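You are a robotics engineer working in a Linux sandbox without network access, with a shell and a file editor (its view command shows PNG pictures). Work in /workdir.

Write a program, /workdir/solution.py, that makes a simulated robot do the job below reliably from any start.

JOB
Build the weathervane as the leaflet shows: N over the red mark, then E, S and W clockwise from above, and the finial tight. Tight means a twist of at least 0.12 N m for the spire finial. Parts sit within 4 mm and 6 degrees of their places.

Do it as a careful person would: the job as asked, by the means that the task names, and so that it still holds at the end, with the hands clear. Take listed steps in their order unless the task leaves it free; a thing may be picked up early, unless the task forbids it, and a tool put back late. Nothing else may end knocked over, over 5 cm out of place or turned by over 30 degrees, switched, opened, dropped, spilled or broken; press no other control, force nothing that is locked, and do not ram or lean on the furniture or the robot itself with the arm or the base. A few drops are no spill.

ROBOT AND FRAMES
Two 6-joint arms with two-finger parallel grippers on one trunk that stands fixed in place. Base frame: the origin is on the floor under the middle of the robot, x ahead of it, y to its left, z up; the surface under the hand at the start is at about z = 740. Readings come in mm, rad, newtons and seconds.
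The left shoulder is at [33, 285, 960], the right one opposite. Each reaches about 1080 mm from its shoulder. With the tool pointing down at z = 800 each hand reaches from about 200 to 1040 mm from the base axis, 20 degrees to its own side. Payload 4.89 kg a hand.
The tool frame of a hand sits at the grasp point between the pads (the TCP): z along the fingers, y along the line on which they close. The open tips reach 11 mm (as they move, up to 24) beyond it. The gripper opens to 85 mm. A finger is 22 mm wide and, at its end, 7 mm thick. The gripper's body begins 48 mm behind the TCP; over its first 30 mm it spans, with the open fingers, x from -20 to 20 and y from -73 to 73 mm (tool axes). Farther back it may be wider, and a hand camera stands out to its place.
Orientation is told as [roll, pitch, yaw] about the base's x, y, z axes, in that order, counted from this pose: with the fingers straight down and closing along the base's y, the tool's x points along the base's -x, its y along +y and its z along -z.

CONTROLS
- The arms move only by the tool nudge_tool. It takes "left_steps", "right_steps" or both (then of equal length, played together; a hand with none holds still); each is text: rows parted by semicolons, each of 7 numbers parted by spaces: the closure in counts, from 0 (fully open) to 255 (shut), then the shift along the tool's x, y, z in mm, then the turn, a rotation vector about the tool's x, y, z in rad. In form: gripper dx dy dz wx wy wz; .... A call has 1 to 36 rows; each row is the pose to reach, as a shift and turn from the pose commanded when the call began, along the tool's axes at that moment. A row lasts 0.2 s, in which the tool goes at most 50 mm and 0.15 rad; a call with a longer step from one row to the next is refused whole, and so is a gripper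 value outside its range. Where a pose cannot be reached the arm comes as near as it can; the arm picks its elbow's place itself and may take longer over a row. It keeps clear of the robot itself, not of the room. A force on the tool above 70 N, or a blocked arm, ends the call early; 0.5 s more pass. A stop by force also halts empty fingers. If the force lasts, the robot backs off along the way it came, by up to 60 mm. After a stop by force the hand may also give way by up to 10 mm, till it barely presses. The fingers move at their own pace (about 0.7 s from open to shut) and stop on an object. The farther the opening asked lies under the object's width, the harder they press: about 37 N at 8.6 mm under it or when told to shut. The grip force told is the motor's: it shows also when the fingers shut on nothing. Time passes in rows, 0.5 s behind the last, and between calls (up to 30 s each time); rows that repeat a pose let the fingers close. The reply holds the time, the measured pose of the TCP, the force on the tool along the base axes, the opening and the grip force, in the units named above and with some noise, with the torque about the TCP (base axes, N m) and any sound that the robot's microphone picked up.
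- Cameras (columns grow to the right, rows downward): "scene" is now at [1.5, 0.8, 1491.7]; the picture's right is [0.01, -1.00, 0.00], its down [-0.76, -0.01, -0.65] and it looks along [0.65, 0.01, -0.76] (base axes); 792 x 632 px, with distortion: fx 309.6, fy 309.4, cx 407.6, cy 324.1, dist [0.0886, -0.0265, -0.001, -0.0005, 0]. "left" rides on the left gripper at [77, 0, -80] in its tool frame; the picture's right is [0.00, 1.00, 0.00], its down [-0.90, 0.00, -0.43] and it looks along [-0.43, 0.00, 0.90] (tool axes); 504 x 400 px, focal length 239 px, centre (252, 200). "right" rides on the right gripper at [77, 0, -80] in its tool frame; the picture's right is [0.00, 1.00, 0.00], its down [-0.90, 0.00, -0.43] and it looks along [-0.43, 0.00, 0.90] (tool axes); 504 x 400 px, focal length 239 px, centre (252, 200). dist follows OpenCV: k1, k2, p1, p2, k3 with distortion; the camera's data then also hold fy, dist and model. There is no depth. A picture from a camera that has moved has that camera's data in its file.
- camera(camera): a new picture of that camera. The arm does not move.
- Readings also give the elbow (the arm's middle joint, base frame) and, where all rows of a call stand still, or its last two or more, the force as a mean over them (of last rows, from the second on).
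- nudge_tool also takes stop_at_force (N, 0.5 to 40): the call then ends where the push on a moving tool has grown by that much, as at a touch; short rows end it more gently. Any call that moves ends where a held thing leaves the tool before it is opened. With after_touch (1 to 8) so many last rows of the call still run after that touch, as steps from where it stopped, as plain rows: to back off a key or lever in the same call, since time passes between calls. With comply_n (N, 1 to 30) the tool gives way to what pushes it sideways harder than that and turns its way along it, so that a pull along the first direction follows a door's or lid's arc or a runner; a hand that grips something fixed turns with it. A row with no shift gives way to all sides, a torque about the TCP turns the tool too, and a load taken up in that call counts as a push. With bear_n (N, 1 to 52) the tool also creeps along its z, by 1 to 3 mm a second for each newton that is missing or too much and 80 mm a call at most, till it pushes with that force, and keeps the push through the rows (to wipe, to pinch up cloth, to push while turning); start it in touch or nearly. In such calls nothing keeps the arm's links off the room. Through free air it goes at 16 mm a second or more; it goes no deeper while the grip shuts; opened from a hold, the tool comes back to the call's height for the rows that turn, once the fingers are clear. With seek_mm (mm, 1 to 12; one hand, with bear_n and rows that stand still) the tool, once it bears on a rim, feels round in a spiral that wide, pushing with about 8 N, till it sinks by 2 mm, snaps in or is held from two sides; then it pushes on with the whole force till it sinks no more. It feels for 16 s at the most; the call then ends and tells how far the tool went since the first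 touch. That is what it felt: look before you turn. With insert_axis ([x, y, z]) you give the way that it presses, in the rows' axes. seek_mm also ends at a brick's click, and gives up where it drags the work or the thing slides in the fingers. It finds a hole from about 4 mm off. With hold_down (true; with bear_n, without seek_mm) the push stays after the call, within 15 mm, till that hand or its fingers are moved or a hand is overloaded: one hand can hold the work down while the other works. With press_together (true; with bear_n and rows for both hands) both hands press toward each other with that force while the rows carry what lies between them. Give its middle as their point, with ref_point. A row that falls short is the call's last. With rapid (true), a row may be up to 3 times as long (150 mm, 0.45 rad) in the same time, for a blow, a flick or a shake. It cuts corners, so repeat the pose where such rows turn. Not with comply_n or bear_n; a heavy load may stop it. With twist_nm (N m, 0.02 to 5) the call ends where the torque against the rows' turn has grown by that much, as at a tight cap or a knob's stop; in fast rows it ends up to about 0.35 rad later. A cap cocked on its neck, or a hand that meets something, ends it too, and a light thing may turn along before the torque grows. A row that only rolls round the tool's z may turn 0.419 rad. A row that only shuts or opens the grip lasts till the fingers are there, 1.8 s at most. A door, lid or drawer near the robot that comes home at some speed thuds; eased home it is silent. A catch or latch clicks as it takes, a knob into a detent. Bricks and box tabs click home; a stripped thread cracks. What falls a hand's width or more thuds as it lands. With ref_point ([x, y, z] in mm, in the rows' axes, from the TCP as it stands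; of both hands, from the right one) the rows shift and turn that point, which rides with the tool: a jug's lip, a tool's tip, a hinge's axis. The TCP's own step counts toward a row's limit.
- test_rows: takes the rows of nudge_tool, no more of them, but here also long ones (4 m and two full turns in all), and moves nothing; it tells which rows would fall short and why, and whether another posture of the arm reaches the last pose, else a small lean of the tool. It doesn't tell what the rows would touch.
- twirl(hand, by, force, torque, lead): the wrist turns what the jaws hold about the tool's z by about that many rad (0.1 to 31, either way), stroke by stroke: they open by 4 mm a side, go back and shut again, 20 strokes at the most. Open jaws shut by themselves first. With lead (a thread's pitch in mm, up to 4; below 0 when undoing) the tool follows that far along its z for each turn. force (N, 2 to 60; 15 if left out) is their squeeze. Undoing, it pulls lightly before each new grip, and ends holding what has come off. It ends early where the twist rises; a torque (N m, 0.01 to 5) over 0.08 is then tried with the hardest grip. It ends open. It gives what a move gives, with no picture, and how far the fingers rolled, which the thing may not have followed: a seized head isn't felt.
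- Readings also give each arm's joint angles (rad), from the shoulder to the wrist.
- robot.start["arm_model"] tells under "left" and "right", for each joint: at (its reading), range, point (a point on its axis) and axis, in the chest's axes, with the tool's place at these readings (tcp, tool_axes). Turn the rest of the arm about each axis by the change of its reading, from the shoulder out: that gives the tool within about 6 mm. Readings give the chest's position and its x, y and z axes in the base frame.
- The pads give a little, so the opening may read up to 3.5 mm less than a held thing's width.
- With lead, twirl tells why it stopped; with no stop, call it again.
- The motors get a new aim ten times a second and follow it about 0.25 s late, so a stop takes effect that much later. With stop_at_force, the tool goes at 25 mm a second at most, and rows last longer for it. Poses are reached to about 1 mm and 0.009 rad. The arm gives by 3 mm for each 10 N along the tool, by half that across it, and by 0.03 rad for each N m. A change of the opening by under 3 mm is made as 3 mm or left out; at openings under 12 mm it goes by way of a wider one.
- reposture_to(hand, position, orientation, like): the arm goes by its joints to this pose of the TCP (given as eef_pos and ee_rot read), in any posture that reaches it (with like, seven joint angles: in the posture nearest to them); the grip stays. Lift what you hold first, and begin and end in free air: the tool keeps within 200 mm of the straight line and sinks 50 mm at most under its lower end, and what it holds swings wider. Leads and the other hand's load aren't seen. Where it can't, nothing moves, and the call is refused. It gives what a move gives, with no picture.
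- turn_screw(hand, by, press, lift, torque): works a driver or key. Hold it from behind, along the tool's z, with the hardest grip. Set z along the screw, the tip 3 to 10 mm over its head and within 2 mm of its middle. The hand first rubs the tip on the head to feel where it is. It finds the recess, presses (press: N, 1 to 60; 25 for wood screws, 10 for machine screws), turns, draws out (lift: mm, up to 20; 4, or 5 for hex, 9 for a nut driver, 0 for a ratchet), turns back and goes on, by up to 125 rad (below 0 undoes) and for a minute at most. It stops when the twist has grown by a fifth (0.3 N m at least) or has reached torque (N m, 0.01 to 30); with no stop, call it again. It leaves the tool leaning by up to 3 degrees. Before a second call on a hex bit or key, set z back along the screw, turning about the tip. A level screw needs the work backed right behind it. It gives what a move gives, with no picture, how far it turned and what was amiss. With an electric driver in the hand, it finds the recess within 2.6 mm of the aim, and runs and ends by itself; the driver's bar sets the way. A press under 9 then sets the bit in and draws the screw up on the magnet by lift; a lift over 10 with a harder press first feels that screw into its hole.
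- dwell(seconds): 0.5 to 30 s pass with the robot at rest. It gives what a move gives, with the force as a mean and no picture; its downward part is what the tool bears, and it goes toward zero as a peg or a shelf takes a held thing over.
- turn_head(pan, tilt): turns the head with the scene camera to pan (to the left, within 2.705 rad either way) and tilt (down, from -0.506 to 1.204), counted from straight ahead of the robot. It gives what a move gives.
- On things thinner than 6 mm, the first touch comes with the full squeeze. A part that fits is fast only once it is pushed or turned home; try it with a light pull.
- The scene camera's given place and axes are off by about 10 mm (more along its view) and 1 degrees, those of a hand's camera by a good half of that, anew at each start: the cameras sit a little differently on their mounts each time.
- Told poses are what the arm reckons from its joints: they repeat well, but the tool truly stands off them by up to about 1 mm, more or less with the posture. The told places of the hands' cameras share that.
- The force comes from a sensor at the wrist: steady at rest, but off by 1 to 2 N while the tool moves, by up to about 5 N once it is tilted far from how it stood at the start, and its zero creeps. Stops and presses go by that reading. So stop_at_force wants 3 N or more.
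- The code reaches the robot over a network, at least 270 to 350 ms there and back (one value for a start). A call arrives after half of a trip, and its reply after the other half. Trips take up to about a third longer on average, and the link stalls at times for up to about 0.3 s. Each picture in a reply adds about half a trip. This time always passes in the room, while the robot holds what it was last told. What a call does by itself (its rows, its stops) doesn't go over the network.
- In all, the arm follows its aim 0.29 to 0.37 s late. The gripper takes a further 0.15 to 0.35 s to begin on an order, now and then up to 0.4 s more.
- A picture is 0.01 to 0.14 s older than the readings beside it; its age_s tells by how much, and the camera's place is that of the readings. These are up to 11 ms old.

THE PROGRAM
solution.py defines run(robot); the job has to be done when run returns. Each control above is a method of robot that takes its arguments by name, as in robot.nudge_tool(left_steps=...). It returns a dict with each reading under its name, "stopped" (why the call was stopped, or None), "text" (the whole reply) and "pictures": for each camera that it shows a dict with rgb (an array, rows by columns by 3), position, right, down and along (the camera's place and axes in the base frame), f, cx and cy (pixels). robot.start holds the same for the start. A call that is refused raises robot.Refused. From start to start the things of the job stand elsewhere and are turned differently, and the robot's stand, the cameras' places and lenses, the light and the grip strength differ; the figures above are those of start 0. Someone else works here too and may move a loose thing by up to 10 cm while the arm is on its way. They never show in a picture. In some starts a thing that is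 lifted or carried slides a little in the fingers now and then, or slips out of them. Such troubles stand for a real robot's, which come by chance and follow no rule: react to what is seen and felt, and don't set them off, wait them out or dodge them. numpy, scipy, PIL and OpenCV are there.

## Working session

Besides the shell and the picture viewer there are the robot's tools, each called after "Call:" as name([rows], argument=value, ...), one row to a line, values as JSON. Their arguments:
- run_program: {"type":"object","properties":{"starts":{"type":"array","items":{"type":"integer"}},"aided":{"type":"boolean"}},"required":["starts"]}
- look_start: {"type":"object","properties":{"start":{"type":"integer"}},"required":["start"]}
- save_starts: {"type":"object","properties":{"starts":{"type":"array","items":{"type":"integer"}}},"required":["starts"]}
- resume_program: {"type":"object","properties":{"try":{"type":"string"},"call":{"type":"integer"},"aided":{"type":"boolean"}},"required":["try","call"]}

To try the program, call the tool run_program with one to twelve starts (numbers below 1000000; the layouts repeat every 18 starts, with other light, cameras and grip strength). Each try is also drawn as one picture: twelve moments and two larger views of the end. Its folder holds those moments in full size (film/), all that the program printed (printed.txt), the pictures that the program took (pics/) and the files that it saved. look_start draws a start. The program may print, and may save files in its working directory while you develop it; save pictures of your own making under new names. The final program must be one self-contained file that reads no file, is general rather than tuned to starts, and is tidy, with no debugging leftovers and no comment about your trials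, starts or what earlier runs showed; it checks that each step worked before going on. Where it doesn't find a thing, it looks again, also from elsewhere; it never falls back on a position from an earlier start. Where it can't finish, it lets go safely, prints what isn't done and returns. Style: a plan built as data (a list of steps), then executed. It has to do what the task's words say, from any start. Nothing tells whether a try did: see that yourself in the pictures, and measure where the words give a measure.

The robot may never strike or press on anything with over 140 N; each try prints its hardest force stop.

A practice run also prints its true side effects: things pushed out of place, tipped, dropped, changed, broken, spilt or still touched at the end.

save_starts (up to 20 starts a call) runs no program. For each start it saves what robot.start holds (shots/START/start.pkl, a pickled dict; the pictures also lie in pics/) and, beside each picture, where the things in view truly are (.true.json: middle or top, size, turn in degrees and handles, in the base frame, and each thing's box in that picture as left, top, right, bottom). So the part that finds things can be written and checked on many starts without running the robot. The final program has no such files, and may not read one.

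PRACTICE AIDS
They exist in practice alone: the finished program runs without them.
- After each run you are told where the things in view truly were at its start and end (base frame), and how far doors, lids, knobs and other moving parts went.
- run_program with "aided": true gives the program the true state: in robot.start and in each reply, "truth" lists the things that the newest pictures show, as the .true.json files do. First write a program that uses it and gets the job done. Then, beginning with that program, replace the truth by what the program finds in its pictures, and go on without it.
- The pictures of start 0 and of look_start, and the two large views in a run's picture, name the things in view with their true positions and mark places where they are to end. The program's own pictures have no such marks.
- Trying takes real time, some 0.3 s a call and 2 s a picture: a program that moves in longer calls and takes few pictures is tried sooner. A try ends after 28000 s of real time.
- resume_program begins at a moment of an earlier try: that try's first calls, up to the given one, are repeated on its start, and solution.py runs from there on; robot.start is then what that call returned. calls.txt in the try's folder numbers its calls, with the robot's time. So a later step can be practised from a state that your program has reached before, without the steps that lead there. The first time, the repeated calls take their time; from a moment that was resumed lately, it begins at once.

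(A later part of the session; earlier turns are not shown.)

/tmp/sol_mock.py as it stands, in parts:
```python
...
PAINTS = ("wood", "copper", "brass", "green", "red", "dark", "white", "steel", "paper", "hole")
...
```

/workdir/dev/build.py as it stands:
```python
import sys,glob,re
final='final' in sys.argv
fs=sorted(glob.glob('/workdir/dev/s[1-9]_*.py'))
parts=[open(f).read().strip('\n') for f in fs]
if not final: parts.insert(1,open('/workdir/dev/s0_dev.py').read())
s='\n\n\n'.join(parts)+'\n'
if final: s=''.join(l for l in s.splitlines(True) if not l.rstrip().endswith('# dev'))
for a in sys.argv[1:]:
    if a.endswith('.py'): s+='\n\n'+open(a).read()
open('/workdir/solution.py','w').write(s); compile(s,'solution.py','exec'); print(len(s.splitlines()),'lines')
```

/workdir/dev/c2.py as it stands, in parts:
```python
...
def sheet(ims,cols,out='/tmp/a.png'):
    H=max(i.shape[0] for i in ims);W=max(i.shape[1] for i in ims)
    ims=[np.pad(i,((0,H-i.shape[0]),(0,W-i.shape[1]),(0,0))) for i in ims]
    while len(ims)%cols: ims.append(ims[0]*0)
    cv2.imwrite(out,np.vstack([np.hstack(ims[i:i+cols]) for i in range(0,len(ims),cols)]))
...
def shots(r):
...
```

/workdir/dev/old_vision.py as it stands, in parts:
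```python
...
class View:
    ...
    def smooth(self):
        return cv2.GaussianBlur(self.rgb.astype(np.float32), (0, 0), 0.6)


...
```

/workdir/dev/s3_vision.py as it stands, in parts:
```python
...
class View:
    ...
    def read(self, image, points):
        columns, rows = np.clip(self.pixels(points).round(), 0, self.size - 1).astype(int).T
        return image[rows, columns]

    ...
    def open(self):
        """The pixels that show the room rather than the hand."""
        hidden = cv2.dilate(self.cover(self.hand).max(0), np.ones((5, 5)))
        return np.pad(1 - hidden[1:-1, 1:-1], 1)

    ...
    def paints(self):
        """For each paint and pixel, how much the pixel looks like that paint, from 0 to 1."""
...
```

```bash
cd /workdir/dev && cat s6_grips.py s7_look.py mock.py h_lie.py m2.sh res.py sub.py
```

```text
# ---------------------------------------------------------------- grips

Grip = namedtuple("Grip", "cost tool width")


def pinch(cost, point, facing, slant, width, floor, edge=0):
    """A grip on a point of a part, drawn back till the finger tips stand at the floor's height.

    The point lies `edge` from the middle of the pads, towards their lower edge.
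    """
    lean = np.radians(slant)
    lowest = point[2] - tip_reach(width) * np.cos(lean) - (11 - edge) * abs(np.sin(lean))
    back = max(0, floor - lowest) / np.cos(lean)
    return Grip(cost, tool_pose(point, facing, slant) @ shift(-edge * np.sign(slant), 0, -back), width)


def rolled(plain, height, angles):
    """The grips for a part that lies turned by such angles about a line along its x at this height."""
    return [grip._replace(cost=grip.cost + 30, tool=shift(z=height) @ turn("x", angle) @ shift(z=-height) @ grip.tool)
            for grip in plain for angle in angles]


@lru_cache(maxsize=None)
def grips(name):
    """The tool poses in which a part can be held, in its own frame."""
    if name in GLOBES:
        width, back = (56, 7) if name == "large globe" else (39, 11)
        return [Grip(abs(slant) / 8, tool_pose(SHAPES[name].middle, 0, slant) @ shift(z=-back), width)
                for slant in (0, 20, 30, 37, 44, 52, 65, 80, -52, -65, -80)]
    if name == "hub":
        plain = [pinch(slant / 8 + floor, (0, 0, 14), 0, slant, 77, floor)
                 for slant in (0, 20, 35, 42, 50) for floor in (3, 6, 9)]
        return plain + rolled(plain, 13, [180])
    if name in LETTERS:
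        ways = ((0, 1), (180, -1))
        plain = [pinch(cost + facing / 30, (x, 0, 6), facing, sign * slant, 12, floor) for facing, sign in ways
                 for cost, x, slant, floor in ((0, 7, 0, 1.8), (8, 7, -12, 1.8), (14, 13, 8, 1.8), (25, 21, 14, -5))]
        by_rod = [pinch(abs(slant - 30) / 5 + floor, (34.5 + slant / 8, 0, 6), facing, -sign * slant, 6, floor, slant / 5.5)
                  for facing, sign in ways for slant in (15, 30, 45) for floor in (2.4, 4)]
        by_block = [pinch(slant / 5, (17, 0, 6), facing, sign * slant, 12, 2.2, slant / 5.5)
                    for facing, sign in ways for slant in (0, 20)]
        return plain + rolled(by_rod + by_block, 6, (90, -90))
    if name == "arrow":
        plain = [pinch(abs(slant) / 3 + abs(aside) / 2, (0, 0, 22), facing + aside, slant, 17, 4)
                 for facing in (0, 180) for aside in (0, 15, -15) for slant in (0, 15, -15, 30, -30)]
        by_shaft = [pinch(abs(slant) / 10, (x, 0, 22.3), facing, slant, 6, 18.3, abs(slant) / 5.5)
                    for x in (45, -33) for facing in (0, 180) for slant in (0, 30, -30)]
        return plain + rolled(by_shaft, 22.3, (90, -90))
    width = 22 if name == "ring" else 23
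    return [pinch(cost, (0, 0, 6), 0, slant, width, floor, edge)
            for cost, slant, floor, edge in ((0, 0, 1.8, 0), (8, 20, 1.8, 5), (15, 45, 1.8, 8), (15, -45, 1.8, 8),
                                             (20, 45, -0.4, 2), (20, -45, -0.4, 2))]


def opening(width):
    return min(FULL_GAP, width + 12)


def awkwardness(hand, tool):
    """A cost for a pose that turns the wrist far or lies across the other arm's side."""
    skeleton = arm_skeleton(hand, tool)
    if skeleton is None:
        return np.inf
    return skeleton.roll ** 2 + max(0, -SIDE[hand] * tool[1, 3]) / 25


def easiest(hand, frames, grip, tightness, limit):
    """The part's pose among the frames that suits the grip best, with its cost; no pose if none is under the limit."""
    best = (limit, None)
    for cost, k in sorted((awkwardness(hand, frame @ grip.tool), k) for k, frame in enumerate(frames)):
        if cost >= best[0]:
            break
        best = min(best, (cost + tightness(frames[k] @ grip.tool), frames[k]), key=lambda pair: pair[0])
    return best


def meetings(name, giving, taking):
    """Poses of a part in the air between the arms in which two grips on it lean equally from above, lowest first."""
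    pointing = unit(giving.tool[:3, 2] + taking.tool[:3, 2])
    level = turn("y", 180) @ inverse(pointed(shift(*SHAPES[name].middle), pointing))
    return [[shift(x, y, TABLE + height) @ turn("z", yaw) @ level
             for x, y, yaw in product((470, 600, 730), (-140, 0, 140), range(0, 360, 30))] for height in (110, 200, 330)]


def view_pose(target, distance, facing, slant):
    """The tool pose that shows the target between the middle of the picture and the side away from the fingers."""
    tool = tool_pose((0, 0, 0), facing, slant)
    dip = np.radians(12 + slant / 4)
    return shift(*(target - carried(tool, MOUNT[:3, 3] + distance * np.array([-np.sin(dip), 0, np.cos(dip)])))) @ tool
# ---------------------------------------------------------------- looking round

KINDS = [["globe board"], ["letter board"], ["arrow"], list(LETTERS), ["hub"], ["large globe"], ["small globe"],
         ["finial"], ["ring"]]
OVER_ALL, OVER_PARTS = 1030.0, 830.0


def parking(hand):
    return [tool_pose((450, SIDE[hand] * y, 1180)) for y in range(460, 270, -20)]


class Scout:
    """Moves the arms through free air and keeps the knowledge of the bench up to date."""

    def __init__(self, robot):
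        self.arms = [Arm(robot, hand) for hand in SIDE]
        self.bench = Bench()
        self.floor = OVER_ALL
        DEV["builder"] = self  # dev

    def other(self, arm):
        return self.arms[arm is self.arms[0]]

    def obstacles(self, arm, other_tool=None, but=()):
        """What the arm has to keep clear of, with the other hand at this pose or else parked."""
        other = self.other(arm)
        held = [Thing(other.load.shape, other_tool @ other.load.frame)] if other.load and other_tool is not None else []
        other_tool = parking(other.hand)[0] if other_tool is None else other_tool
        things = self.bench.things(but) + held + [Thing(hand_shape(round(other.gap), True), other_tool)]
        return Obstacles(things, self.floor, self.bench.table, arm_skeleton(other.hand, other_tool, False).balls)

    def travel(self, arm, goals, margin=0):
        """Goes to the first of the goals to which there is a clear way; tells whether there was one."""
        obstacles = self.obstacles(arm, self.other(arm).tool)
        for room in (15, 5):
            free = (goal for goal in goals if obstacles.clearances(arm.hand, goal, arm.gap, arm.load).min() > margin)
            for goal in islice(free, 4):
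                poses = obstacles.way(arm.hand, arm.aim, goal, arm.gap, arm.load, room)
                if poses:
                    stopped = arm.play(poses)
                    if stopped:
                        raise Trouble(f"the {arm.hand} arm was stopped on its way: {stopped}")
                    return True
        note("no way", arm.hand, goals[0][:3, 3])  # dev
        return False

    def park(self, arm):
        if SIDE[arm.hand] * arm.aim[1, 3] < 270 or arm.aim[2, 3] < 1170:
            self.travel(arm, parking(arm.hand), 10)

    def view(self, arm):
        """A new view. What the hand holds is measured in it, and from then on counts as a part of the hand."""
        view = arm.view()
        if arm.load:
            arm.load = measured(arm.load, view, self.bench.things())
            view.hand.append(Thing(arm.load.shape, view.tool @ arm.load.frame))
        return view

    def look(self, arm, target, distance, facing, slant):
        """A list with a view of the target as nearly from there as the arm can take it; else an empty one."""
        self.park(self.other(arm))
        options = sorted(product(range(-180, 180, 20), {slant, 0, 15, 25, 45}, (1, 1.3, 1.7, 2.4)),
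                         key=lambda o: abs(o[0]) / 20 + abs(o[1] - slant) / 10 + (o[2] - 1) * 5)
        goals = [view_pose(target, distance * far, facing + aside, lean) for aside, lean, far in options]
        return [self.view(arm)] if self.travel(arm, goals, 15) else []

    def overview(self, stations=((520, 330), (800, 300), (680, 60)), height=1090, facing=0):
        """Views of the whole table from above."""
        views = []
        for arm in sorted(self.arms, key=lambda arm: arm.aim[2, 3]):
            side = SIDE[arm.hand]
            self.park(self.other(arm))
            for x, y in stations:
                goals = [tool_pose((x - back, side * (y - back), height), side * facing, -10) for back in (0, 40, 80)]
                if self.travel(arm, goals):
                    views.append(self.view(arm))
        return views

    def calibrate(self, arm, views):
        """Learns how the arm's camera sits, from views of the foot on several sides; returns those views."""
        side, foot = SIDE[arm.hand], self.bench.frames["foot"]
        close = []
        for height, *how in ((50, 290, 0, 0), (50, 290, 85 * side, 0), (90, 220, 35 * side, 35),
                             (90, 220, -50 * side, 35), (160, 170, -50 * side, 45), (50, 290, -85 * side, 0)):
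            close += self.look(arm, carried(foot, (0, 0, height)), *how)
        own = close + [view for view in views if view.camera is arm.camera]
        foot, matched = fit(Thing(SHAPES["foot"], foot), own, [], (15, 15, 0.5, 0.01, 0.01, 5),
                            reaches=(16, 12, 8, 6, 4, 3, 2, 2), camera=arm.camera)
        note("calibrate", arm.hand, len(close), matched, unscrew(arm.camera.correction) * [1, 1, 1, 57, 57, 57], against("foot", foot))  # dev
        if matched < 0.7:
            arm.camera.correction = np.eye(4)
            raise Trouble(f"the {arm.hand} camera's pictures of the foot do not agree")
        self.bench.enter("foot", foot)
        return close

    def survey(self, facing):
        """Finds the table's edges and everything on it."""
        self.floor, self.bench = OVER_ALL, Bench()
        views = self.overview(facing=facing)
        for arm in self.arms:
            arm.camera.balance([view for view in views if view.camera is arm.camera])
        self.bench.find_edges(views)
        for name in ("foot", "leaflet"):
            if not self.bench.find([name], views, least=0.05):
                raise Trouble(f"the {name} was not found")
        note("table", self.bench.table.ravel())  # dev
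        self.floor = OVER_PARTS
        close = [view for arm in self.arms[::-1] for view in self.calibrate(arm, views)]
        views += close[::3]
        self.bench.find(["leaflet"], views)
        for names in KINDS:
            self.bench.find(names, views)
        self.seek(views)

    def take_stock(self):
        """Looks over the whole table again after something unforeseen."""
        self.floor = OVER_ALL
        views = self.overview()
        self.bench.check(views)
        self.seek(views)

    def missing(self, names):
        held = [arm.load.shape for arm in self.arms if arm.load]
        return [name for name in names if name not in self.bench.frames and SHAPES[name] not in held]

    def seek(self, views):
        """Seeks what is missing: in the given views, then round where it was last seen, then all over the table."""
        def nearby():
            places = [self.bench.last_seen[name] for name in self.missing(self.bench.last_seen)]
            return [view for x, y, _ in places for facing, slant in ((0, 0), (50, 25), (-50, 25))
                    for view in self.look(self.arms[int(y < 0)], np.array([x, y, TABLE]), 260, facing, slant)]

        def all_over():
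            return self.overview(((430, 400), (650, 420), (880, 330), (880, 80), (470, 100)), 990, 30)

        self.floor = OVER_PARTS
        for more in (lambda: views, nearby, all_over):
            fresh = more() if self.missing(SHAPES) else []
            for names in filter(None, map(self.missing, KINDS if fresh else [])):
                self.bench.find(names, fresh, ANYHOW)
        self.floor = TABLE

    def inspect(self, arm, name):
        """Measures a part from close by on two sides, or on more till a globe's bore is seen; returns the views."""
        frame, side = self.bench.frames[name], SIDE[arm.hand]
        target = carried(frame, (35, 0, 15) if name in LETTERS else SHAPES[name].middle)
        raised = target[2] > TABLE + 65
        if name in (*LETTERS, "arrow"):
            across = wrapped(heading(frame[:3, 0]) + 90, 180)
            sides = [(across, 30), (across - 90 * np.sign(across), 0)]
        else:
            sides = [(-40 * side, 45), (20 * side, 45)] if raised else [(-45 * side, 30), (45 * side, 0)]
        arm.set_gap(FULL_GAP)
        views = [view for facing, slant in sides for view in self.look(arm, target, 160, facing, slant)]
        self.bench.update(name, views)
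        if name in GLOBES and not raised:
            for facing in (45, 0, -90, 100, -140, None):
                turned = bore_seen(Thing(SHAPES[name], self.bench.frames[name]), views)
                if turned is not None:
                    self.bench.enter(name, turned)
                    self.bench.update(name, views)
                    break
                if facing is not None:
                    views += self.look(arm, target, 160, facing * side, 40)
        return views
"""Kinematic stand-in for the robot: python mock.py LAYOUT"""
import sys,os,json,time
L=int(sys.argv[1]); os.makedirs(f'/tmp/m{L}',exist_ok=True); os.chdir(f'/tmp/m{L}')
for f in ('log.txt','shots.pkl'):
    if os.path.exists(f): os.remove(f)
exec(open(os.environ.get('SOL','/workdir/solution.py')).read())
import glob
TT={}
for f in glob.glob(f'/workdir/shots/{L}/pics/*.true.json'):
    j=json.load(open(f)); TT.update({t['name']:t for t in (j if isinstance(j,list) else j['things'])})
TT.setdefault('weathervane leaflet',dict(centre=[1096,-311,873],yaw=-104,tilt=0))
if 'letter board' not in TT:
    ls=[TT[NAMES[n]] for n in LETTERS]; c=np.mean([t['centre'] for t in ls],0); TT['letter board']=dict(centre=c-turn('z',ls[0]['yaw'])[:3,0]*3.7,yaw=ls[0]['yaw'],tilt=0)
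def truepose(n,t):
    if n in FLAT: return shift(*t['centre'][:2],740)@turn('z',t['yaw'])
    P=SHAPES[n].points; c=(P.min(0)+P.max(0))/2
    f=shift(*t['centre'])@turn('z',t['yaw'])
    if n=='hub' and t['tilt']>3:
        b=truepose('globe board',TT['globe board']); loc=carried(inverse(b),t['centre']); d=np.array([np.sign(loc[0]),0,0]) if abs(loc[0])/102>abs(loc[1])/125 else np.array([0,np.sign(loc[1]),0]); a=np.radians(t['tilt'])
        f=pointed(f,UP*np.cos(a)+b[:3,:3]@d*np.sin(a))
    elif n!='arrow': f=f@turn('y',t['tilt'])
    return f@shift(*-c)
def rgb(u,v,l): return np.array([130,125,105])*np.exp([l+u,l,l-v])
COLS=dict(wood=rgb(.13,.17,-.2),copper=rgb(.38,.26,-.55),brass=rgb(.13,.5,-.4),green=rgb(-.52,.05,-.4),red=rgb(1.1,0,-.9),dark=rgb(0,-.08,-1.1),white=rgb(0,-.06,.3),steel=rgb(-.06,-.1,-.45),paper=rgb(0,-.08,.3),hole=rgb(0,0,-2))
class Refused(Exception): pass
class Mock:
    Refused=Refused
    def __init__(s):
        s.start=pickle.load(open(f'/workdir/shots/{L}/start.pkl','rb')); s.r=dict(s.start); s.calls=0; s.pics=0; s.rows=0
        s.T={h:pose(Rotation.from_euler('xyz',s.r[h+'_ee_rot']).as_matrix(),s.r[h+'_eef_pos'])@turn('y',180) for h in SIDE}; s.gap={h:85. for h in SIDE}; s.held={}
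        s.P={n:truepose(n,TT[k]) for n,k in NAMES.items() if k in TT}; s.hook=None
        if len(s.P)<14: print('missing',set(NAMES)-set(s.P))
        c=np.array([t['centre'] for t in TT.values()]); s.left=max(540,c[:,1].max()+130); s.back=max(1040,TT['weathervane leaflet']['centre'][0]+130)
    def reply(s,stopped=None):
        s.calls+=1
        for h in SIDE: s.r.update({h+'_eef_pos':s.T[h][:3,3].copy(),h+'_ee_rot':Rotation.from_matrix((s.T[h]@turn('y',180))[:3,:3]).as_euler('xyz'),h+'_finger_gap':s.gap[h],h+'_wrist_force':[0,0,0],h+'_ft_torque':[0,0,0],h+'_grip_force':37*(h in s.held)})
        return dict(s.r,stopped=stopped,text=str(stopped))
    def dwell(s,**k): return s.reply()
    def twirl(s,hand,**k):
        n=s.held.pop(hand,(None,))[0]; s.gap[hand]=31; s.P['finial'][2,3]=950.4; return dict(s.reply('the twist rose'),text='the twist rose: tight')
    def nudge_tool(s,left_steps=None,right_steps=None,**k):
        h='left' if left_steps else 'right'; T0=s.T[h]; rows=[np.array(r.split(),float) for r in (left_steps or right_steps).split(';')]; s.rows+=len(rows)
        for r in rows:
            T=T0@screw(r[1:]); d,a=difference(T,s.T[h]); assert d<=50.01 and a<=8.6,(d,a)
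            if not arm_skeleton(h,T): note('MOCK reach',h,T[:3,3])
            g=85*(1-r[0]/255)
            if h in s.held and g>s.gap[h]: del s.held[h]
            if h not in s.held:
                s.gap[h]=g
                if g<1:
                    for n,f in s.P.items():
                        if n in FLAT: continue
                        q=carried(inverse(T)@f,SHAPES[n].surface); q=q[(abs(q[:,0])<11)&(abs(q[:,1])<45)&(q[:,2]>-15)&(q[:,2]<22)]
                        if len(q): s.held[h]=(n,inverse(T)@f); s.gap[h]=np.ptp(q[:,1])
            s.T[h]=T
            if h in s.held:
                n,f=s.held[h]; s.P[n]=T@f
                st=[p for p in PLAN if p.part==n][0]; seat=s.P['foot']@shift(z=102*(st.on=='hub'))@st.place@shift(z=7*(n=='finial')); d=min(((s.P[n]-q)[:3,3] for q in ([s.P['foot']@shift(z=102)@p.place for p in PLAN[2:6]] if n in LETTERS else [seat])),key=lambda d:np.hypot(*d[:2]))
                if np.hypot(*d[:2])>5: d=np.array([0,0,carried(s.P[n],SHAPES[n].points)[:,2].min()-739.5])
                if d[2]<0: s.T[h]=shift(z=-d[2])@T; s.P[n]=s.T[h]@f; return s.reply('touch')
            if s.hook: s.hook(s,h)
        return s.reply()
    def camera(s,camera):
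        s.pics+=1; F=s.T[camera]@MOUNT; p=dict(rgb=np.zeros((400,504,3)),position=F[:3,3],right=F[:3,0],down=F[:3,1],along=F[:3,2],f=238.7,cx=252,cy=200)
        c=Camera(); c.correction=screw(np.array([2,-3,5,.005,-.004,.003])); v=View(p,c,s.T[camera][:3,3],s.gap[camera]); px=np.stack(np.meshgrid(np.arange(504),np.arange(400)),2); rays=v.rays(px.reshape(-1,2)).reshape(400,504,3); eye=v.frame[:3,3]
        g=eye+rays*((740-eye[2])/np.minimum(rays[...,2:],-1e-3)); on=(g[...,0]<s.back)&(g[...,0]>s.back-850)&(g[...,1]<s.left)&(g[...,1]>s.left-1300)
        im=np.where(on[...,None],rgb(0,0,0),rgb(-.03,-.1,-.3)); Z=np.full((400,504),np.inf)
        hand=Shape([Solid(c,'dark') for c in box_corners(hand_boxes(s.gap[camera])[[6,7,8,11,12,13]])])
        for sh,f in [(SHAPES[n],f) for n,f in s.P.items()]+[(hand,s.T[camera])]:
            e=carried(inverse(f),eye)
            for so in sh.solids:
                l=carried(inverse(v.frame)@f,so.points)
                if l[:,2].max()<10: continue
                m=np.zeros((400,504),np.uint8); cv2.fillConvexPoly(m,cv2.convexHull(v.project(l).round().astype(np.int32)),1); m=cv2.dilate(m,np.ones((3,3)))>0
                if not m.any(): continue
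                rr=rays[m]@f[:3,:3]; d=so.entry(e,rr); ok=d<Z[m]
                if not ok.any(): continue
                q=e+rr[ok]*d[ok,None]; col=np.tile(COLS[so.paint],(len(q),1))
                if so.paint=='paper': col[(q[:,0]%40<3)|(q[:,2]%40<3)]*=0.5
                i,j=np.nonzero(m); Z[i[ok],j[ok]]=d[ok]; im[i[ok],j[ok]]=col
        p['rgb']=cv2.GaussianBlur(im,(0,0),.7).clip(0,255).astype(np.uint8); cv2.imwrite('%03d.png'%(s.pics-1),p['rgb'][::-1,::-1,::-1])
        tr=[]
        for n,f in s.P.items():
            P=SHAPES[n].points; tr.append(dict(name=NAMES[n],centre=carried(f,(P.min(0)+P.max(0))/2),yaw=heading(f[:3,0]),tilt=angle_between(f[:3,2],UP)))
        return dict(pictures={camera:p},truth=tr)
m=Mock(); t=time.time()
if len(sys.argv)>2: exec(open(sys.argv[2]).read())
run(m); print(L,'calls',m.calls,'rows',m.rows,'pics',m.pics,'%.0fs'%(time.time()-t),'off',[round(float(np.linalg.norm((m.P[p.part]-m.P[p.on]@p.place if p.on=='foot' else m.P[p.part]-m.P['foot']@shift(z=102)@p.place)[:3,3])),1) for p in PLAN])
# all letters and the arrow lie on the table, hub upside down, finial and ring on their sides
import random; random.seed(L)
def lay(n,post):
    for _ in range(3000):
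        f=shift(random.uniform(max(420,m.back-780),min(900,m.back-130)),random.uniform(-480,min(450,m.left-130)),740)@turn('z',random.uniform(0,360))@post; f[2,3]+=740-carried(f,SHAPES[n].points)[:,2].min()
        if n in LETTERS: f=f@shift(22,0,0)@turn('z',3*np.sign(-f[2,1]))@shift(-22,0,0)
        if Obstacles([Thing(SHAPES[k],g) for k,g in m.P.items() if k!=n]).to_boxes(f,SHAPES[n].boxes).min()>=25: m.P[n]=f; print('laid',n,f[:3,3],round(heading(f[:3,0]))); return
for n in os.environ.get('LIE','E,W,arrow,hub,finial,ring').split(','):
    lay(n,turn('x',180 if n=='hub' else random.choice((90,-90))))
#!/bin/bash
# m2.sh L1 L2 ...: mock runs, two at a time
cd /workdir/dev; printf '%s\n' "$@" | OMP_NUM_THREADS=1 OPENBLAS_NUM_THREADS=1 xargs -P2 -I{} sh -c 'python mock.py {} $HOOK > /tmp/o{}.txt 2>&1'
for l in "$@"; do tail -n 4 /tmp/o$l.txt; done
"""python res.py RUN CALL [extra.py]: builds solution.py so that it resumes after a camera call of that run"""
import sys,glob,pickle,base64,subprocess
r=glob.glob(f'/workdir/runs/{sys.argv[1]}*')[0]; call=int(sys.argv[2]); S=[]; f=open(r+'/shots.pkl','rb')
try:
    while 1: S.append(pickle.load(f))
except EOFError: pass
n=sum(1 for l in open(r+'/calls.txt') if 'camera' in l and int(l.split()[0])<=call)
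allc=sum(1 for l in open(r+'/calls.txt') if 'camera' in l); n-=allc-len(S)
last={p['hand']:p for p in S}; p=S[min(n,len(S)-1)] if len(sys.argv)>4 else S[n-1]
st=dict(frames=p['frames'],table=p.get('table',[[250,-660],[1070,656.]]),mounted=p.get('mounted',[]),cams={h:(last[h]['correction'],last[h]['tone']) for h in last},load=p['load'],hand=p['hand'])
open('/tmp/state.py','w').write(f'''STATE=pickle.loads(base64.b64decode({base64.b64encode(pickle.dumps(st))!r}))
def restore(self):
    self.bench.frames=dict(STATE['frames']); self.bench.table=np.array(STATE['table']); self.bench.mounted=list(STATE['mounted']); self.floor=TABLE
    for a in self.arms:
        if a.hand in STATE['cams']: a.camera.correction,a.camera.tone=STATE['cams'][a.hand]
        a.closure=255 if a.readings[a.hand+'_grip_force']>5 else int(np.clip(round(255*(1-a.gap/85)),0,255))
Builder.survey=restore
''')
print(r,'shot',n-1,st['mounted']); subprocess.run(['python','/workdir/dev/build.py','/tmp/state.py']+sys.argv[3:4])
def sub(f,a,b):
    s=open('/workdir/dev/'+f).read(); assert s.count(a)==1,(f,a,s.count(a)); open('/workdir/dev/'+f,'w').write(s.replace(a,b))
def cut(f,a,b,new):
    s=open('/workdir/dev/'+f).read(); i=s.index(a); j=s.index(b,i) if b else len(s); open('/workdir/dev/'+f,'w').write(s[:i]+new+s[j:])
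```

```bash
cd /workdir/dev && python build.py
```

```text
1778 lines
```

Call:
run_program(starts=[1], aided=true)

```text
start 1: the program ran to its end; ended at 910 s after 372 calls; force stops 0; side effects: none; picture: runs/018_start1/film.png
truly, at the start (base frame, mm): weathervane foot middle [557.0, -97.0, 850.0], turned 180.0 degrees; large globe middle [528.0, 195.0, 767.0], turned 35.0 degrees; compass hub middle [664.0, 364.0, 767.0], turned 81.0 degrees; small globe middle [636.0, 79.0, 758.0], turned 71.0 degrees; nylon bearing ring middle [698.0, 253.0, 774.0], turned -97.0 degrees; wind arrow middle [784.0, 252.0, 793.0], turned -97.0 degrees; north arm middle [708.0, -411.0, 789.0], turned -92.0 degrees; east arm middle [564.0, -280.0, 789.0], turned -92.0 degrees; south arm middle [558.0, -405.0, 789.0], turned -92.0 degrees; west arm middle [713.0, -288.0, 789.0], turned -92.0 degrees; spire finial middle [708.0, 43.0, 762.0], turned 33.0 degrees; globe board middle [687.0, 246.0, 766.0], turned -97.0 degrees; letter board middle [636.0, -341.0, 758.0], turned -92.0 degrees; weathervane leaflet middle [896.0, -252.0, 873.0], turned -88.0 degrees
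truly, at the end (base frame, mm): weathervane foot middle [558.0, -96.0, 850.0], turned 180.0 degrees; large globe middle [558.0, -97.0, 816.0], turned 22.0 degrees; compass hub middle [558.0, -96.0, 855.0], turned -1.0 degrees; small globe middle [558.0, -96.0, 886.0], turned 49.0 degrees; nylon bearing ring middle [558.0, -96.0, 910.0], turned -159.0 degrees; wind arrow middle [784.0, 252.0, 793.0], turned -97.0 degrees; north arm middle [488.0, -95.0, 876.0], turned 179.0 degrees; east arm middle [559.0, -28.0, 876.0], turned 89.0 degrees; south arm middle [627.0, -98.0, 876.0], turned -1.0 degrees; west arm middle [557.0, -167.0, 876.0], turned -91.0 degrees; spire finial middle [708.0, 43.0, 762.0], turned 33.0 degrees; weathervane leaflet middle [898.0, -252.0, 873.0], turned -88.0 degrees; letter board middle [636.0, -341.0, 758.0], turned -92.0 degrees; globe board middle [687.0, 246.0, 766.0], turned -97.0 degrees
Fitting the ring: there is no grip for the ring
Fitting the ring: there is no grip for the ring
Fitting the ring: the ring could not be gripped
Fitting the ring: there is no grip for the ring
Fitting the ring: there is no grip for the ring
Fitting the ring: there is no grip for the ring
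Not done: the ring could not be fitted
```

```bash
cd /workdir && awk '/small globe/{f=1} f' runs/018_start1/log.txt | tail -n +3 | grep -n "" | sed -n '1,400p' | awk 'NR>60' | cut -c1-170 | head -150; cat dev/c2.py
```

```text
61:[50] gap 12.00 [-0.   0.1  0.3  0.1  0.  -0. ] [ 0.3 -0.9  1.6]
62:[51] load 0.51 [-0.2  0.2 -0.1  0.   0.6 -0.1]
63:[51] put direct [0. 0.]
64:[52] load 0.54 [ 0.  -0.1  0.3 -0.  -1.1 -0. ]
65:[52] update 1 0.65 [0.4 0. ] foot d[-0.6  1.  -0.2] tilt 0/0 yaw -0.2
66:[52] hub hub d[-0.2  0.7  0. ] tilt 1/1 yaw -0.2
67:[52] right stop row 14: the force  [ 0.6  0.6 -3.6] [0.4 0.  1.4]
68:[52] lower True [ 0.1 -0.6  1.4] [0.2 0.6 1.1]
69:[54] update 2 0.71 [1.3 2.2] S d[-0.   0.9  0.5] tilt 2/2 yaw 0.2
70:[54] letter [27 56 74 21]
71:[56] update 2 0.71 [0.8 0.8] W d[0.7 1.  0.1] tilt 2/2 yaw -0.2
72:[56] letter [38  6 10 87]
73:[56] move W right 29.18 1 slant 12
74:[57] before 0.55 [1.1 0.7]
75:[57] final [0.1 0.1] W d[0.7 1.  0.1] tilt 2/2 yaw -0.1
76:[57] gap 12.00 [ 0.2 -0.1 -0.1 -0.1  0.1 -0.1] [ 0.4 -0.4  1.9]
77:[58] load 0.51 [-0.5  0.1 -0.   0.  -0.2 -0.2]
78:[58] put direct [0. 0.]
79:[59] load 0.58 [-0.2  0.   0.3  0.  -0.6 -0.1]
80:[59] update 1 0.69 [0.1 0. ] foot d[-0.7  0.9 -0.2] tilt 0/0 yaw -0.2
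81:[59] hub hub d[-1.   1.1  0. ] tilt 0/1 yaw 0.2
82:[59] lower False [-1.2 -1.1  7.4] [ 0.7 -0.3  1.1]
83:[61] update 2 0.80 [1.5 2. ] W d[0.4 0.4 0.3] tilt 2/2 yaw -0.1
84:[61] letter [45 11 13 85]
85:[63] update 2 0.82 [2.5 3.9] small globe d[ 0.2 -0.3 -0.4] tilt 3/0 yaw 0.0
86:[63] bore 1.11 0.93
87:[63] update 2 0.83 [0.8 2.1] small globe d[ 0.2 -0.4 -0.4] tilt 3/0 yaw 0.0
88:[63] move small globe left 33.07 2 slant 30
89:[64] before 0.72 [1.7 1.5]
90:[64] final [0.1 1. ] small globe d[ 0.2 -0.3  0. ] tilt 0/0 yaw 0.0
91:[64] gap 38.40 [ 0.3  0.7 -0.2  0.   0.2  0.1] [-2.   1.5  1.4]
92:[65] load 0.55 [ 0.1  0.3 -0.1 -0.   0.8  0. ]
93:[65] put direct [0. 0.]
94:[66] load 0.70 [-0.3  0.3  0.1 -0.   0.2  0. ]
95:[66] update 1 0.46 [0.2 0. ] foot d[-0.7  0.7 -0.3] tilt 0/0 yaw -0.2
96:[66] lower False [-0.9 -3.5  6.9] [-0.  -0.4  0.4]
97:[68] update 2 0.74 [0.5 1. ] small globe d[-0.2 -0.4 -0.2] tilt 0/0 yaw 0.0
98:[70] update 2 0.69 [1.6 3.3] ring d[ 0.1 -0.7  0. ] tilt 1/0 yaw 0.0
99:[70] move ring left 20.14 0 slant 0
100:[71] before 0.87 [0.3 1.3]
101:[71] final [0.2 1.4] ring d[ 0.1 -0.7 -0.1] tilt 0/0 yaw 0.0
102:[71] gap 21.60 [-0.3 -0.1 -0.2 -0.1  0.1  0. ] [-0.1  0.2  0.1]
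103:[72] load 0.58 [-0.5 -0.1  0.4 -0.  -0.2 -0. ]
104:[72] put direct [0. 0.]
105:[73] load 0.13 [-0.2 -0.1  0.4 -0.   0.1 -0. ]
106:[73] update 1 0.77 [0.4 0.1] foot d[-0.5 -0.7 -0.3] tilt 0/0 yaw -0.2
107:[73] lower False [-0.9  0.7  4.2] [ 0.7 -0.5 -1. ]
108:[75] update 2 0.27 [0.3 1.2] ring d[-0.3 -0.8  0.2] tilt 1/0 yaw 0.0
109:[75]   other 0.36 [ 24.5 168.7] ring d[27.1  9.9 -8.1] tilt 96/0 yaw 0.0
110:[75]   other 0.32 [ 7.6 56.1] ring d[22.2  8.1 -8.1] tilt 101/0 yaw 0.0
111:[75]   other 0.44 [ 1.8 37.3] ring d[25.4  9.2 -9.1] tilt 119/0 yaw 0.0
112:[75] TROUBLE there is no grip for the ring
113:[81] check 0.79 foot d[-0.3 -0.2  0. ] tilt 0/0 yaw -0.3
114:[81] check 0.59 leaflet d[ 1.3  0.8 -0.2] tilt 0/0 yaw -0.3
115:[81] check 0.80 globe board d[ 0.2  0.9 -7. ] tilt 0/0 yaw -0.2
116:[81] check 0.67 letter board d[-0.1 -0.  -0.5] tilt 0/0 yaw -0.3
117:[81] check 0.52 arrow d[-0.5  0.2  0.4] tilt 2/2 yaw -0.0
118:[81] check 0.72 finial d[0.1 0.1 1.9] tilt 1/0 yaw 0.0
119:[81] check 0.01 ring d[23.2 11.7 -8.8] tilt 120/0 yaw 0.0
120:[81] find ['ring'] [0.5] ['ring d[ 245.    40.2 -155.1] tilt 166/0 yaw 0.0']
121:[83] update 2 0.38 [1.5 1. ] ring d[ 245.1   40.1 -156.6] tilt 167/0 yaw 0.0
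122:[83]   other 0.00 [31.4 99.1] ring d[ 272.4   31.4 -141.5] tilt 161/0 yaw 0.0
123:[83]   other 0.00 [ 31.4 152. ] ring d[ 273.2   30.9 -142.5] tilt 20/0 yaw 0.0
124:[83]   other 0.03 [ 27.2 154.2] ring d[ 264.5   28.4 -133.7] tilt 116/0 yaw 0.0
125:[83] TROUBLE there is no grip for the ring
126:[89] check 0.79 foot d[-0.5 -0.3 -0.1] tilt 0/0 yaw -0.3
127:[89] check 0.59 leaflet d[ 1.4  0.6 -0.2] tilt 0/0 yaw -0.4
128:[89] check 0.81 globe board d[-0.   0.7 -7. ] tilt 0/0 yaw -0.2
129:[89] check 0.68 letter board d[-0.1 -0.1 -0.5] tilt 0/0 yaw -0.3
130:[89] check 0.51 arrow d[-0.7 -0.3  0.4] tilt 2/2 yaw -0.1
131:[89] check 0.73 finial d[0.1 0.3 1.5] tilt 2/0 yaw 0.0
132:[89] check 0.50 ring d[ 245.6   40.2 -158. ] tilt 167/0 yaw 0.0
133:[91] update 2 0.31 [1.8 0.9] ring d[ 245.6   41.3 -157.9] tilt 167/0 yaw 0.0
134:[91]   other 0.02 [21.8 54.9] ring d[ 257.1   24.1 -156.8] tilt 166/0 yaw 0.0
135:[91]   other 0.05 [ 21.7 120.6] ring d[ 245.2   27.  -140.9] tilt 127/0 yaw 0.0
136:[91]   other 0.11 [ 21.9 121.5] ring d[ 249.5   35.5 -134.7] tilt 125/0 yaw 0.0
137:[91] move ring left 93.64 4 slant 45
138:[92] before 0.31 [1.5 1.2]
139:[92] final [0.4 2.4] ring d[ 245.3   41.2 -157.9] tilt 10/0 yaw 0.0
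140:[92] gap 17.60 [ 0.4 -0.8 -0.2  0.5  0.1  0.1] [-3.8  0.3  3.1]
141:[92] TROUBLE the ring could not be gripped
142:[98] check 0.76 foot d[-0.2 -0.   0. ] tilt 0/0 yaw -0.3
143:[98] check 0.61 leaflet d[ 1.7  1.1 -0.2] tilt 0/0 yaw 0.5
144:[98] check 0.78 globe board d[ 0.2  0.7 -7.1] tilt 0/0 yaw -0.2
145:[98] check 0.66 letter board d[ 0.1  0.2 -0.5] tilt 0/0 yaw -0.3
146:[98] check 0.48 arrow d[-0.6 -0.2  0.6] tilt 2/2 yaw 0.1
147:[98] check 0.73 finial d[-0.   0.3  1.3] tilt 1/0 yaw 0.0
148:[98] check 0.47 ring d[ 244.9   39.6 -157.5] tilt 167/0 yaw 0.0
149:[100] update 2 0.36 [1.7 0.2] ring d[ 245.6   39.9 -158.8] tilt 167/0 yaw 0.0
150:[100]   other 0.00 [ 26.8 152.9] ring d[ 265.9   20.4 -163.1] tilt 118/0 yaw 0.0
151:[100]   other 0.00 [ 17.8 158.2] ring d[ 257.5   25.  -157.1] tilt 121/0 yaw 0.0
152:[100]   other 0.08 [ 11.  170.6] ring d[ 251.9   30.7 -154.7] tilt 125/0 yaw 0.0
153:[100] TROUBLE there is no grip for the ring
154:[106] check 0.78 foot d[-0.3 -0.2  0.1] tilt 0/0 yaw -0.2
155:[106] check 0.61 leaflet d[ 1.7  1.  -0.2] tilt 0/0 yaw 0.5
156:[106] check 0.79 globe board d[ 0.2  0.7 -7. ] tilt 0/0 yaw -0.3
157:[106] check 0.66 letter board d[ 0.  -0.1 -0.5] tilt 0/0 yaw -0.3
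158:[106] check 0.54 arrow d[-0.6 -0.2  0.8] tilt 2/2 yaw 0.0
159:[106] check 0.72 finial d[ 0.2 -0.1  2.1] tilt 1/0 yaw 0.0
160:[106] check 0.48 ring d[ 245.2   39.3 -157.6] tilt 167/0 yaw 0.0
161:[108] update 2 0.36 [1.1 0.7] ring d[ 245.8   40.9 -159.3] tilt 168/0 yaw 0.0
162:[108]   other 0.00 [37.1 84.8] ring d[ 277.7   27.1 -144.2] tilt 160/0 yaw 0.0
163:[108]   other 0.00 [ 35.7 177. ] ring d[ 276.2   27.2 -146. ] tilt 20/0 yaw 0.0
164:[108]   other 0.00 [33.  80.7] ring d[ 279.1   24.6 -152.1] tilt 115/0 yaw 0.0
165:[108] TROUBLE there is no grip for the ring
166:[114] check 0.80 foot d[-0.2 -0.1 -0. ] tilt 0/0 yaw -0.3
167:[114] check 0.59 leaflet d[ 2.   1.2 -0.2] tilt 0/0 yaw 0.5
168:[114] check 0.80 globe board d[ 0.4  0.7 -6.9] tilt 0/0 yaw -0.2
169:[114] check 0.69 letter board d[ 0.2 -0.1 -0.5] tilt 0/0 yaw -0.3
170:[114] check 0.52 arrow d[-0.4  0.   0.5] tilt 2/2 yaw -0.0
171:[114] check 0.71 finial d[0.3 0.2 1.6] tilt 1/0 yaw 0.0
172:[114] check 0.49 ring d[ 245.7   40.  -158.8] tilt 168/0 yaw 0.0
173:[116] update 2 0.38 [3.6 3.1] ring d[ 244.8   38.8 -156.9] tilt 171/0 yaw 0.0
174:[116]   other 0.10 [37.8 35.9] ring d[ 239.1    7.4 -139.3] tilt 168/0 yaw 0.0
175:[116]   other 0.10 [ 30.9 172.5] ring d[ 240.4    9.3 -142.1] tilt 8/0 yaw 0.0
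176:[116]   other 0.12 [ 32.2 118.4] ring d[ 239.8   11.9 -140.7] tilt 120/0 yaw 0.0
177:[116] TROUBLE there is no grip for the ring
import pickle,sys,os,time
D_='/workdir/dev/'
exec(''.join(open(D_+f).read() for f in ('s1_geometry.py','s2_shapes.py','s3_vision.py','s4_arm.py')+(('s5_world.py',) if os.path.exists(D_+'s5_world.py') else ())))
np.set_printoptions(precision=2,suppress=True,linewidth=170)
NAMES={'foot':'weathervane foot','large globe':'large globe','hub':'compass hub','small globe':'small globe','ring':'nylon bearing ring','arrow':'wind arrow','N':'north arm','E':'east arm','S':'south arm','W':'west arm','finial':'spire finial','globe board':'globe board','letter board':'letter board','leaflet':'weathervane leaflet'}
CAL=pickle.load(open('/workdir/dev/cal.pkl','rb'))
def loadall(r,cal=True):
    D=pickle.load(open(r+'/data.pkl','rb')); cams={h:Camera() for h in SIDE}; V=[]
    for p in D:
        v=View(p,cams[p['hand']],p['tool'][:3,3],p['gap']); v.tag=p['tag']; v.side=p['hand']; v.truth=p.get('truth'); v.rgb=p['rgb']; V.append(v)
    for h in cams:
        if cal: cams[h].correction=CAL[r][0][h]
        cams[h].balance([v for v in V if v.side==h and v.tag=='survey'])
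    return V,CAL[r][1],cams
def overlay(v,scene,sc=4,crop=None,pad=12,size=None,draw=True,others=()):
    Os=[v.outline(Thing(*t),[x for x in scene if x is not t]+list(others)) for t in scene]; Os=[o for o in Os if o]
    P=np.vstack([o.pixels for o in Os]) if Os else np.array([[252,200.]])
    if crop is None:
        c=(P.min(0)+P.max(0))/2; r=(P.max(0)-P.min(0)).max()/2+pad; crop=np.r_[c-r,c+r]
    if size: sc=size/(crop[2]-crop[0])
    W,H=int(round((crop[2]-crop[0])*sc)),int(round((crop[3]-crop[1])*sc))
    M=np.array([[-sc,0,crop[2]*sc],[0,-sc,crop[3]*sc]],float)
    im=cv2.warpAffine(v.smooth[:,:,::-1].astype(np.uint8),M,(W,H),flags=cv2.INTER_CUBIC)
    if draw:
      for q in P@M[:,:2].T+M[:,2]: cv2.circle(im,(int(round(q[0])),int(round(q[1]))),0 if sc<3 else 1,(255,255,0),-1)
    return im
def sheet(ims,cols,out='/tmp/a.png'):
    H=max(i.shape[0] for i in ims);W=max(i.shape[1] for i in ims)
    ims=[np.pad(i,((0,H-i.shape[0]),(0,W-i.shape[1]),(0,0))) for i in ims]
    while len(ims)%cols: ims.append(ims[0]*0)
    cv2.imwrite(out,np.vstack([np.hstack(ims[i:i+cols]) for i in range(0,len(ims),cols)]))
COL=np.array([(60,100,150),(0,80,255),(0,255,255),(0,255,0),(255,0,255),(255,0,0),(255,255,255),(255,200,100),(0,110,0)])
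def painted(v): return (np.einsum('phw,pc->hwc',v.paints,COL).clip(0,255)*(0.4+0.6*v.open[...,None])).astype(np.uint8)[::-1,::-1]
import glob,json
def shots(r):
    r=glob.glob(f'/workdir/runs/{r}*')[0]; S=[];f=open(r+'/shots.pkl','rb')
    try:
        while 1: S.append(pickle.load(f))
    except EOFError: pass
    ps=[p for p in sorted(glob.glob(r+'/pics/*.png'),key=lambda p:int(os.path.basename(p).split('_')[0])) if not os.path.basename(p).startswith('000_') and 'scene' not in p]
    ps=ps[len(ps)-len(S):]
    last={p['hand']:p for p in S}; cams={h:Camera() for h in SIDE}
    for h in last: cams[h].correction=last[h]['correction']; cams[h].tone=last[h]['tone']
    class L:
        def __len__(s): return len(S)
        def __getitem__(s,i):
            if isinstance(i,slice): return [s[k] for k in range(*i.indices(len(S)))]
            p=dict(S[i],rgb=cv2.imread(ps[i])[:,:,::-1]); v=View(p,cams[p['hand']],p['tool'][:3,3],p['gap']); v.p=p; v.frames=p['frames']; v.name=os.path.basename(ps[i]); return v
    return L()
def full(v,extra=(),sc=1,crop=(0,0,504,400)): return overlay(v,[(SHAPES[n],f) for n,f in v.frames.items()]+list(extra),sc,crop)
```

View /workdir/runs/018_start1/film.png

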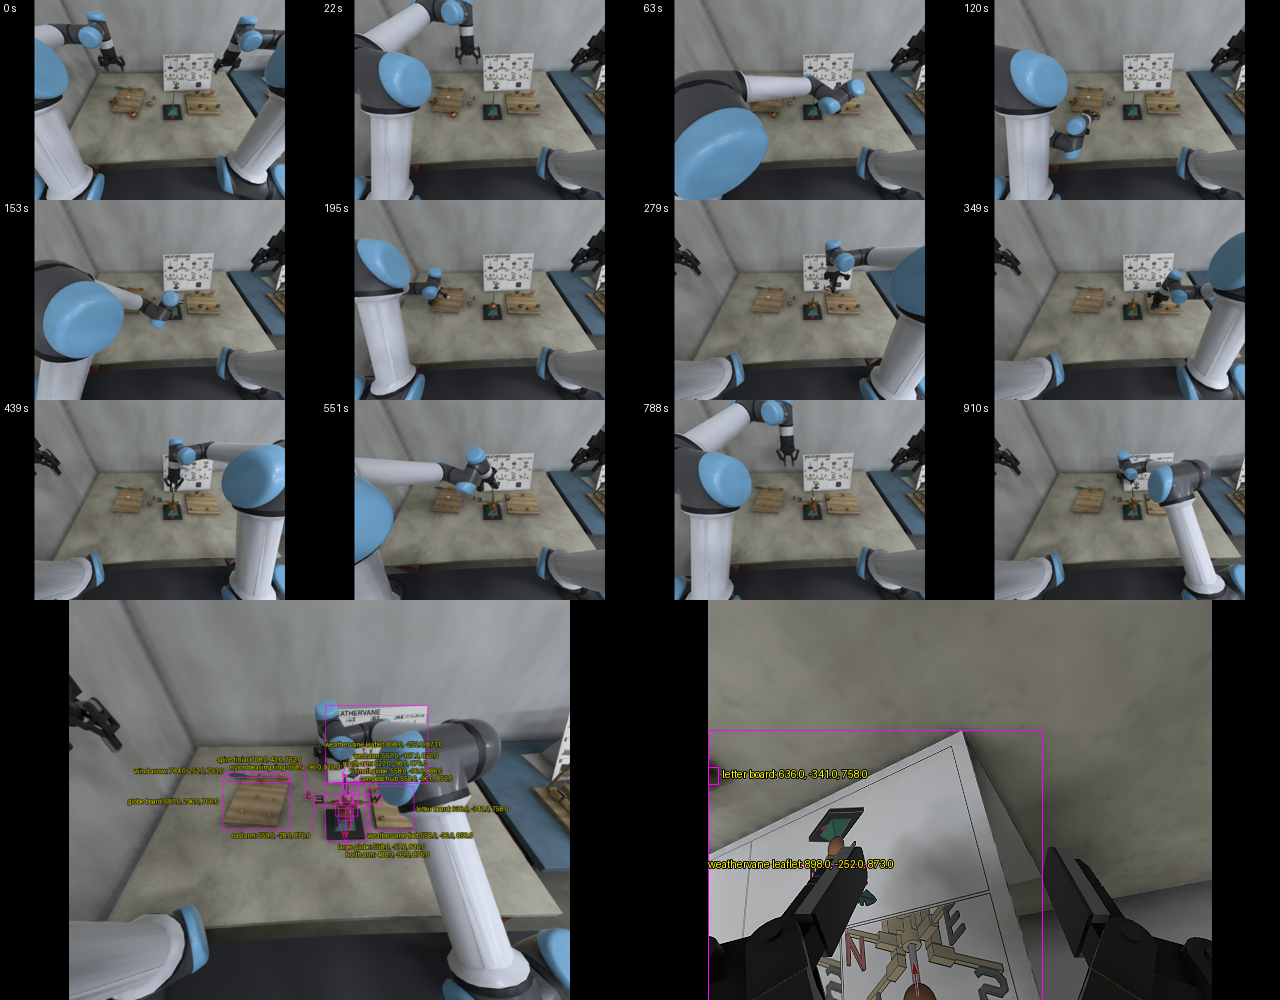

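```bash
cd /workdir/dev && cat > t1.py <<'E'
exec(open('c2.py').read())
S=shots('018_start1')
ims=[]
for i in (69,70,72,73,74,75):
    v=S[i]; ims.append(v.smooth[::-1,::-1,::-1].astype(np.uint8))
for i in (73,74,75):
    v=S[i]; w=v.paints[PAINTS.index('white')]; ims.append(cv2.cvtColor((w*255).astype(np.uint8)[::-1,::-1].copy(),cv2.COLOR_GRAY2BGR))
sheet(ims,3)
E
python t1.py
```

```text
(no output)
```

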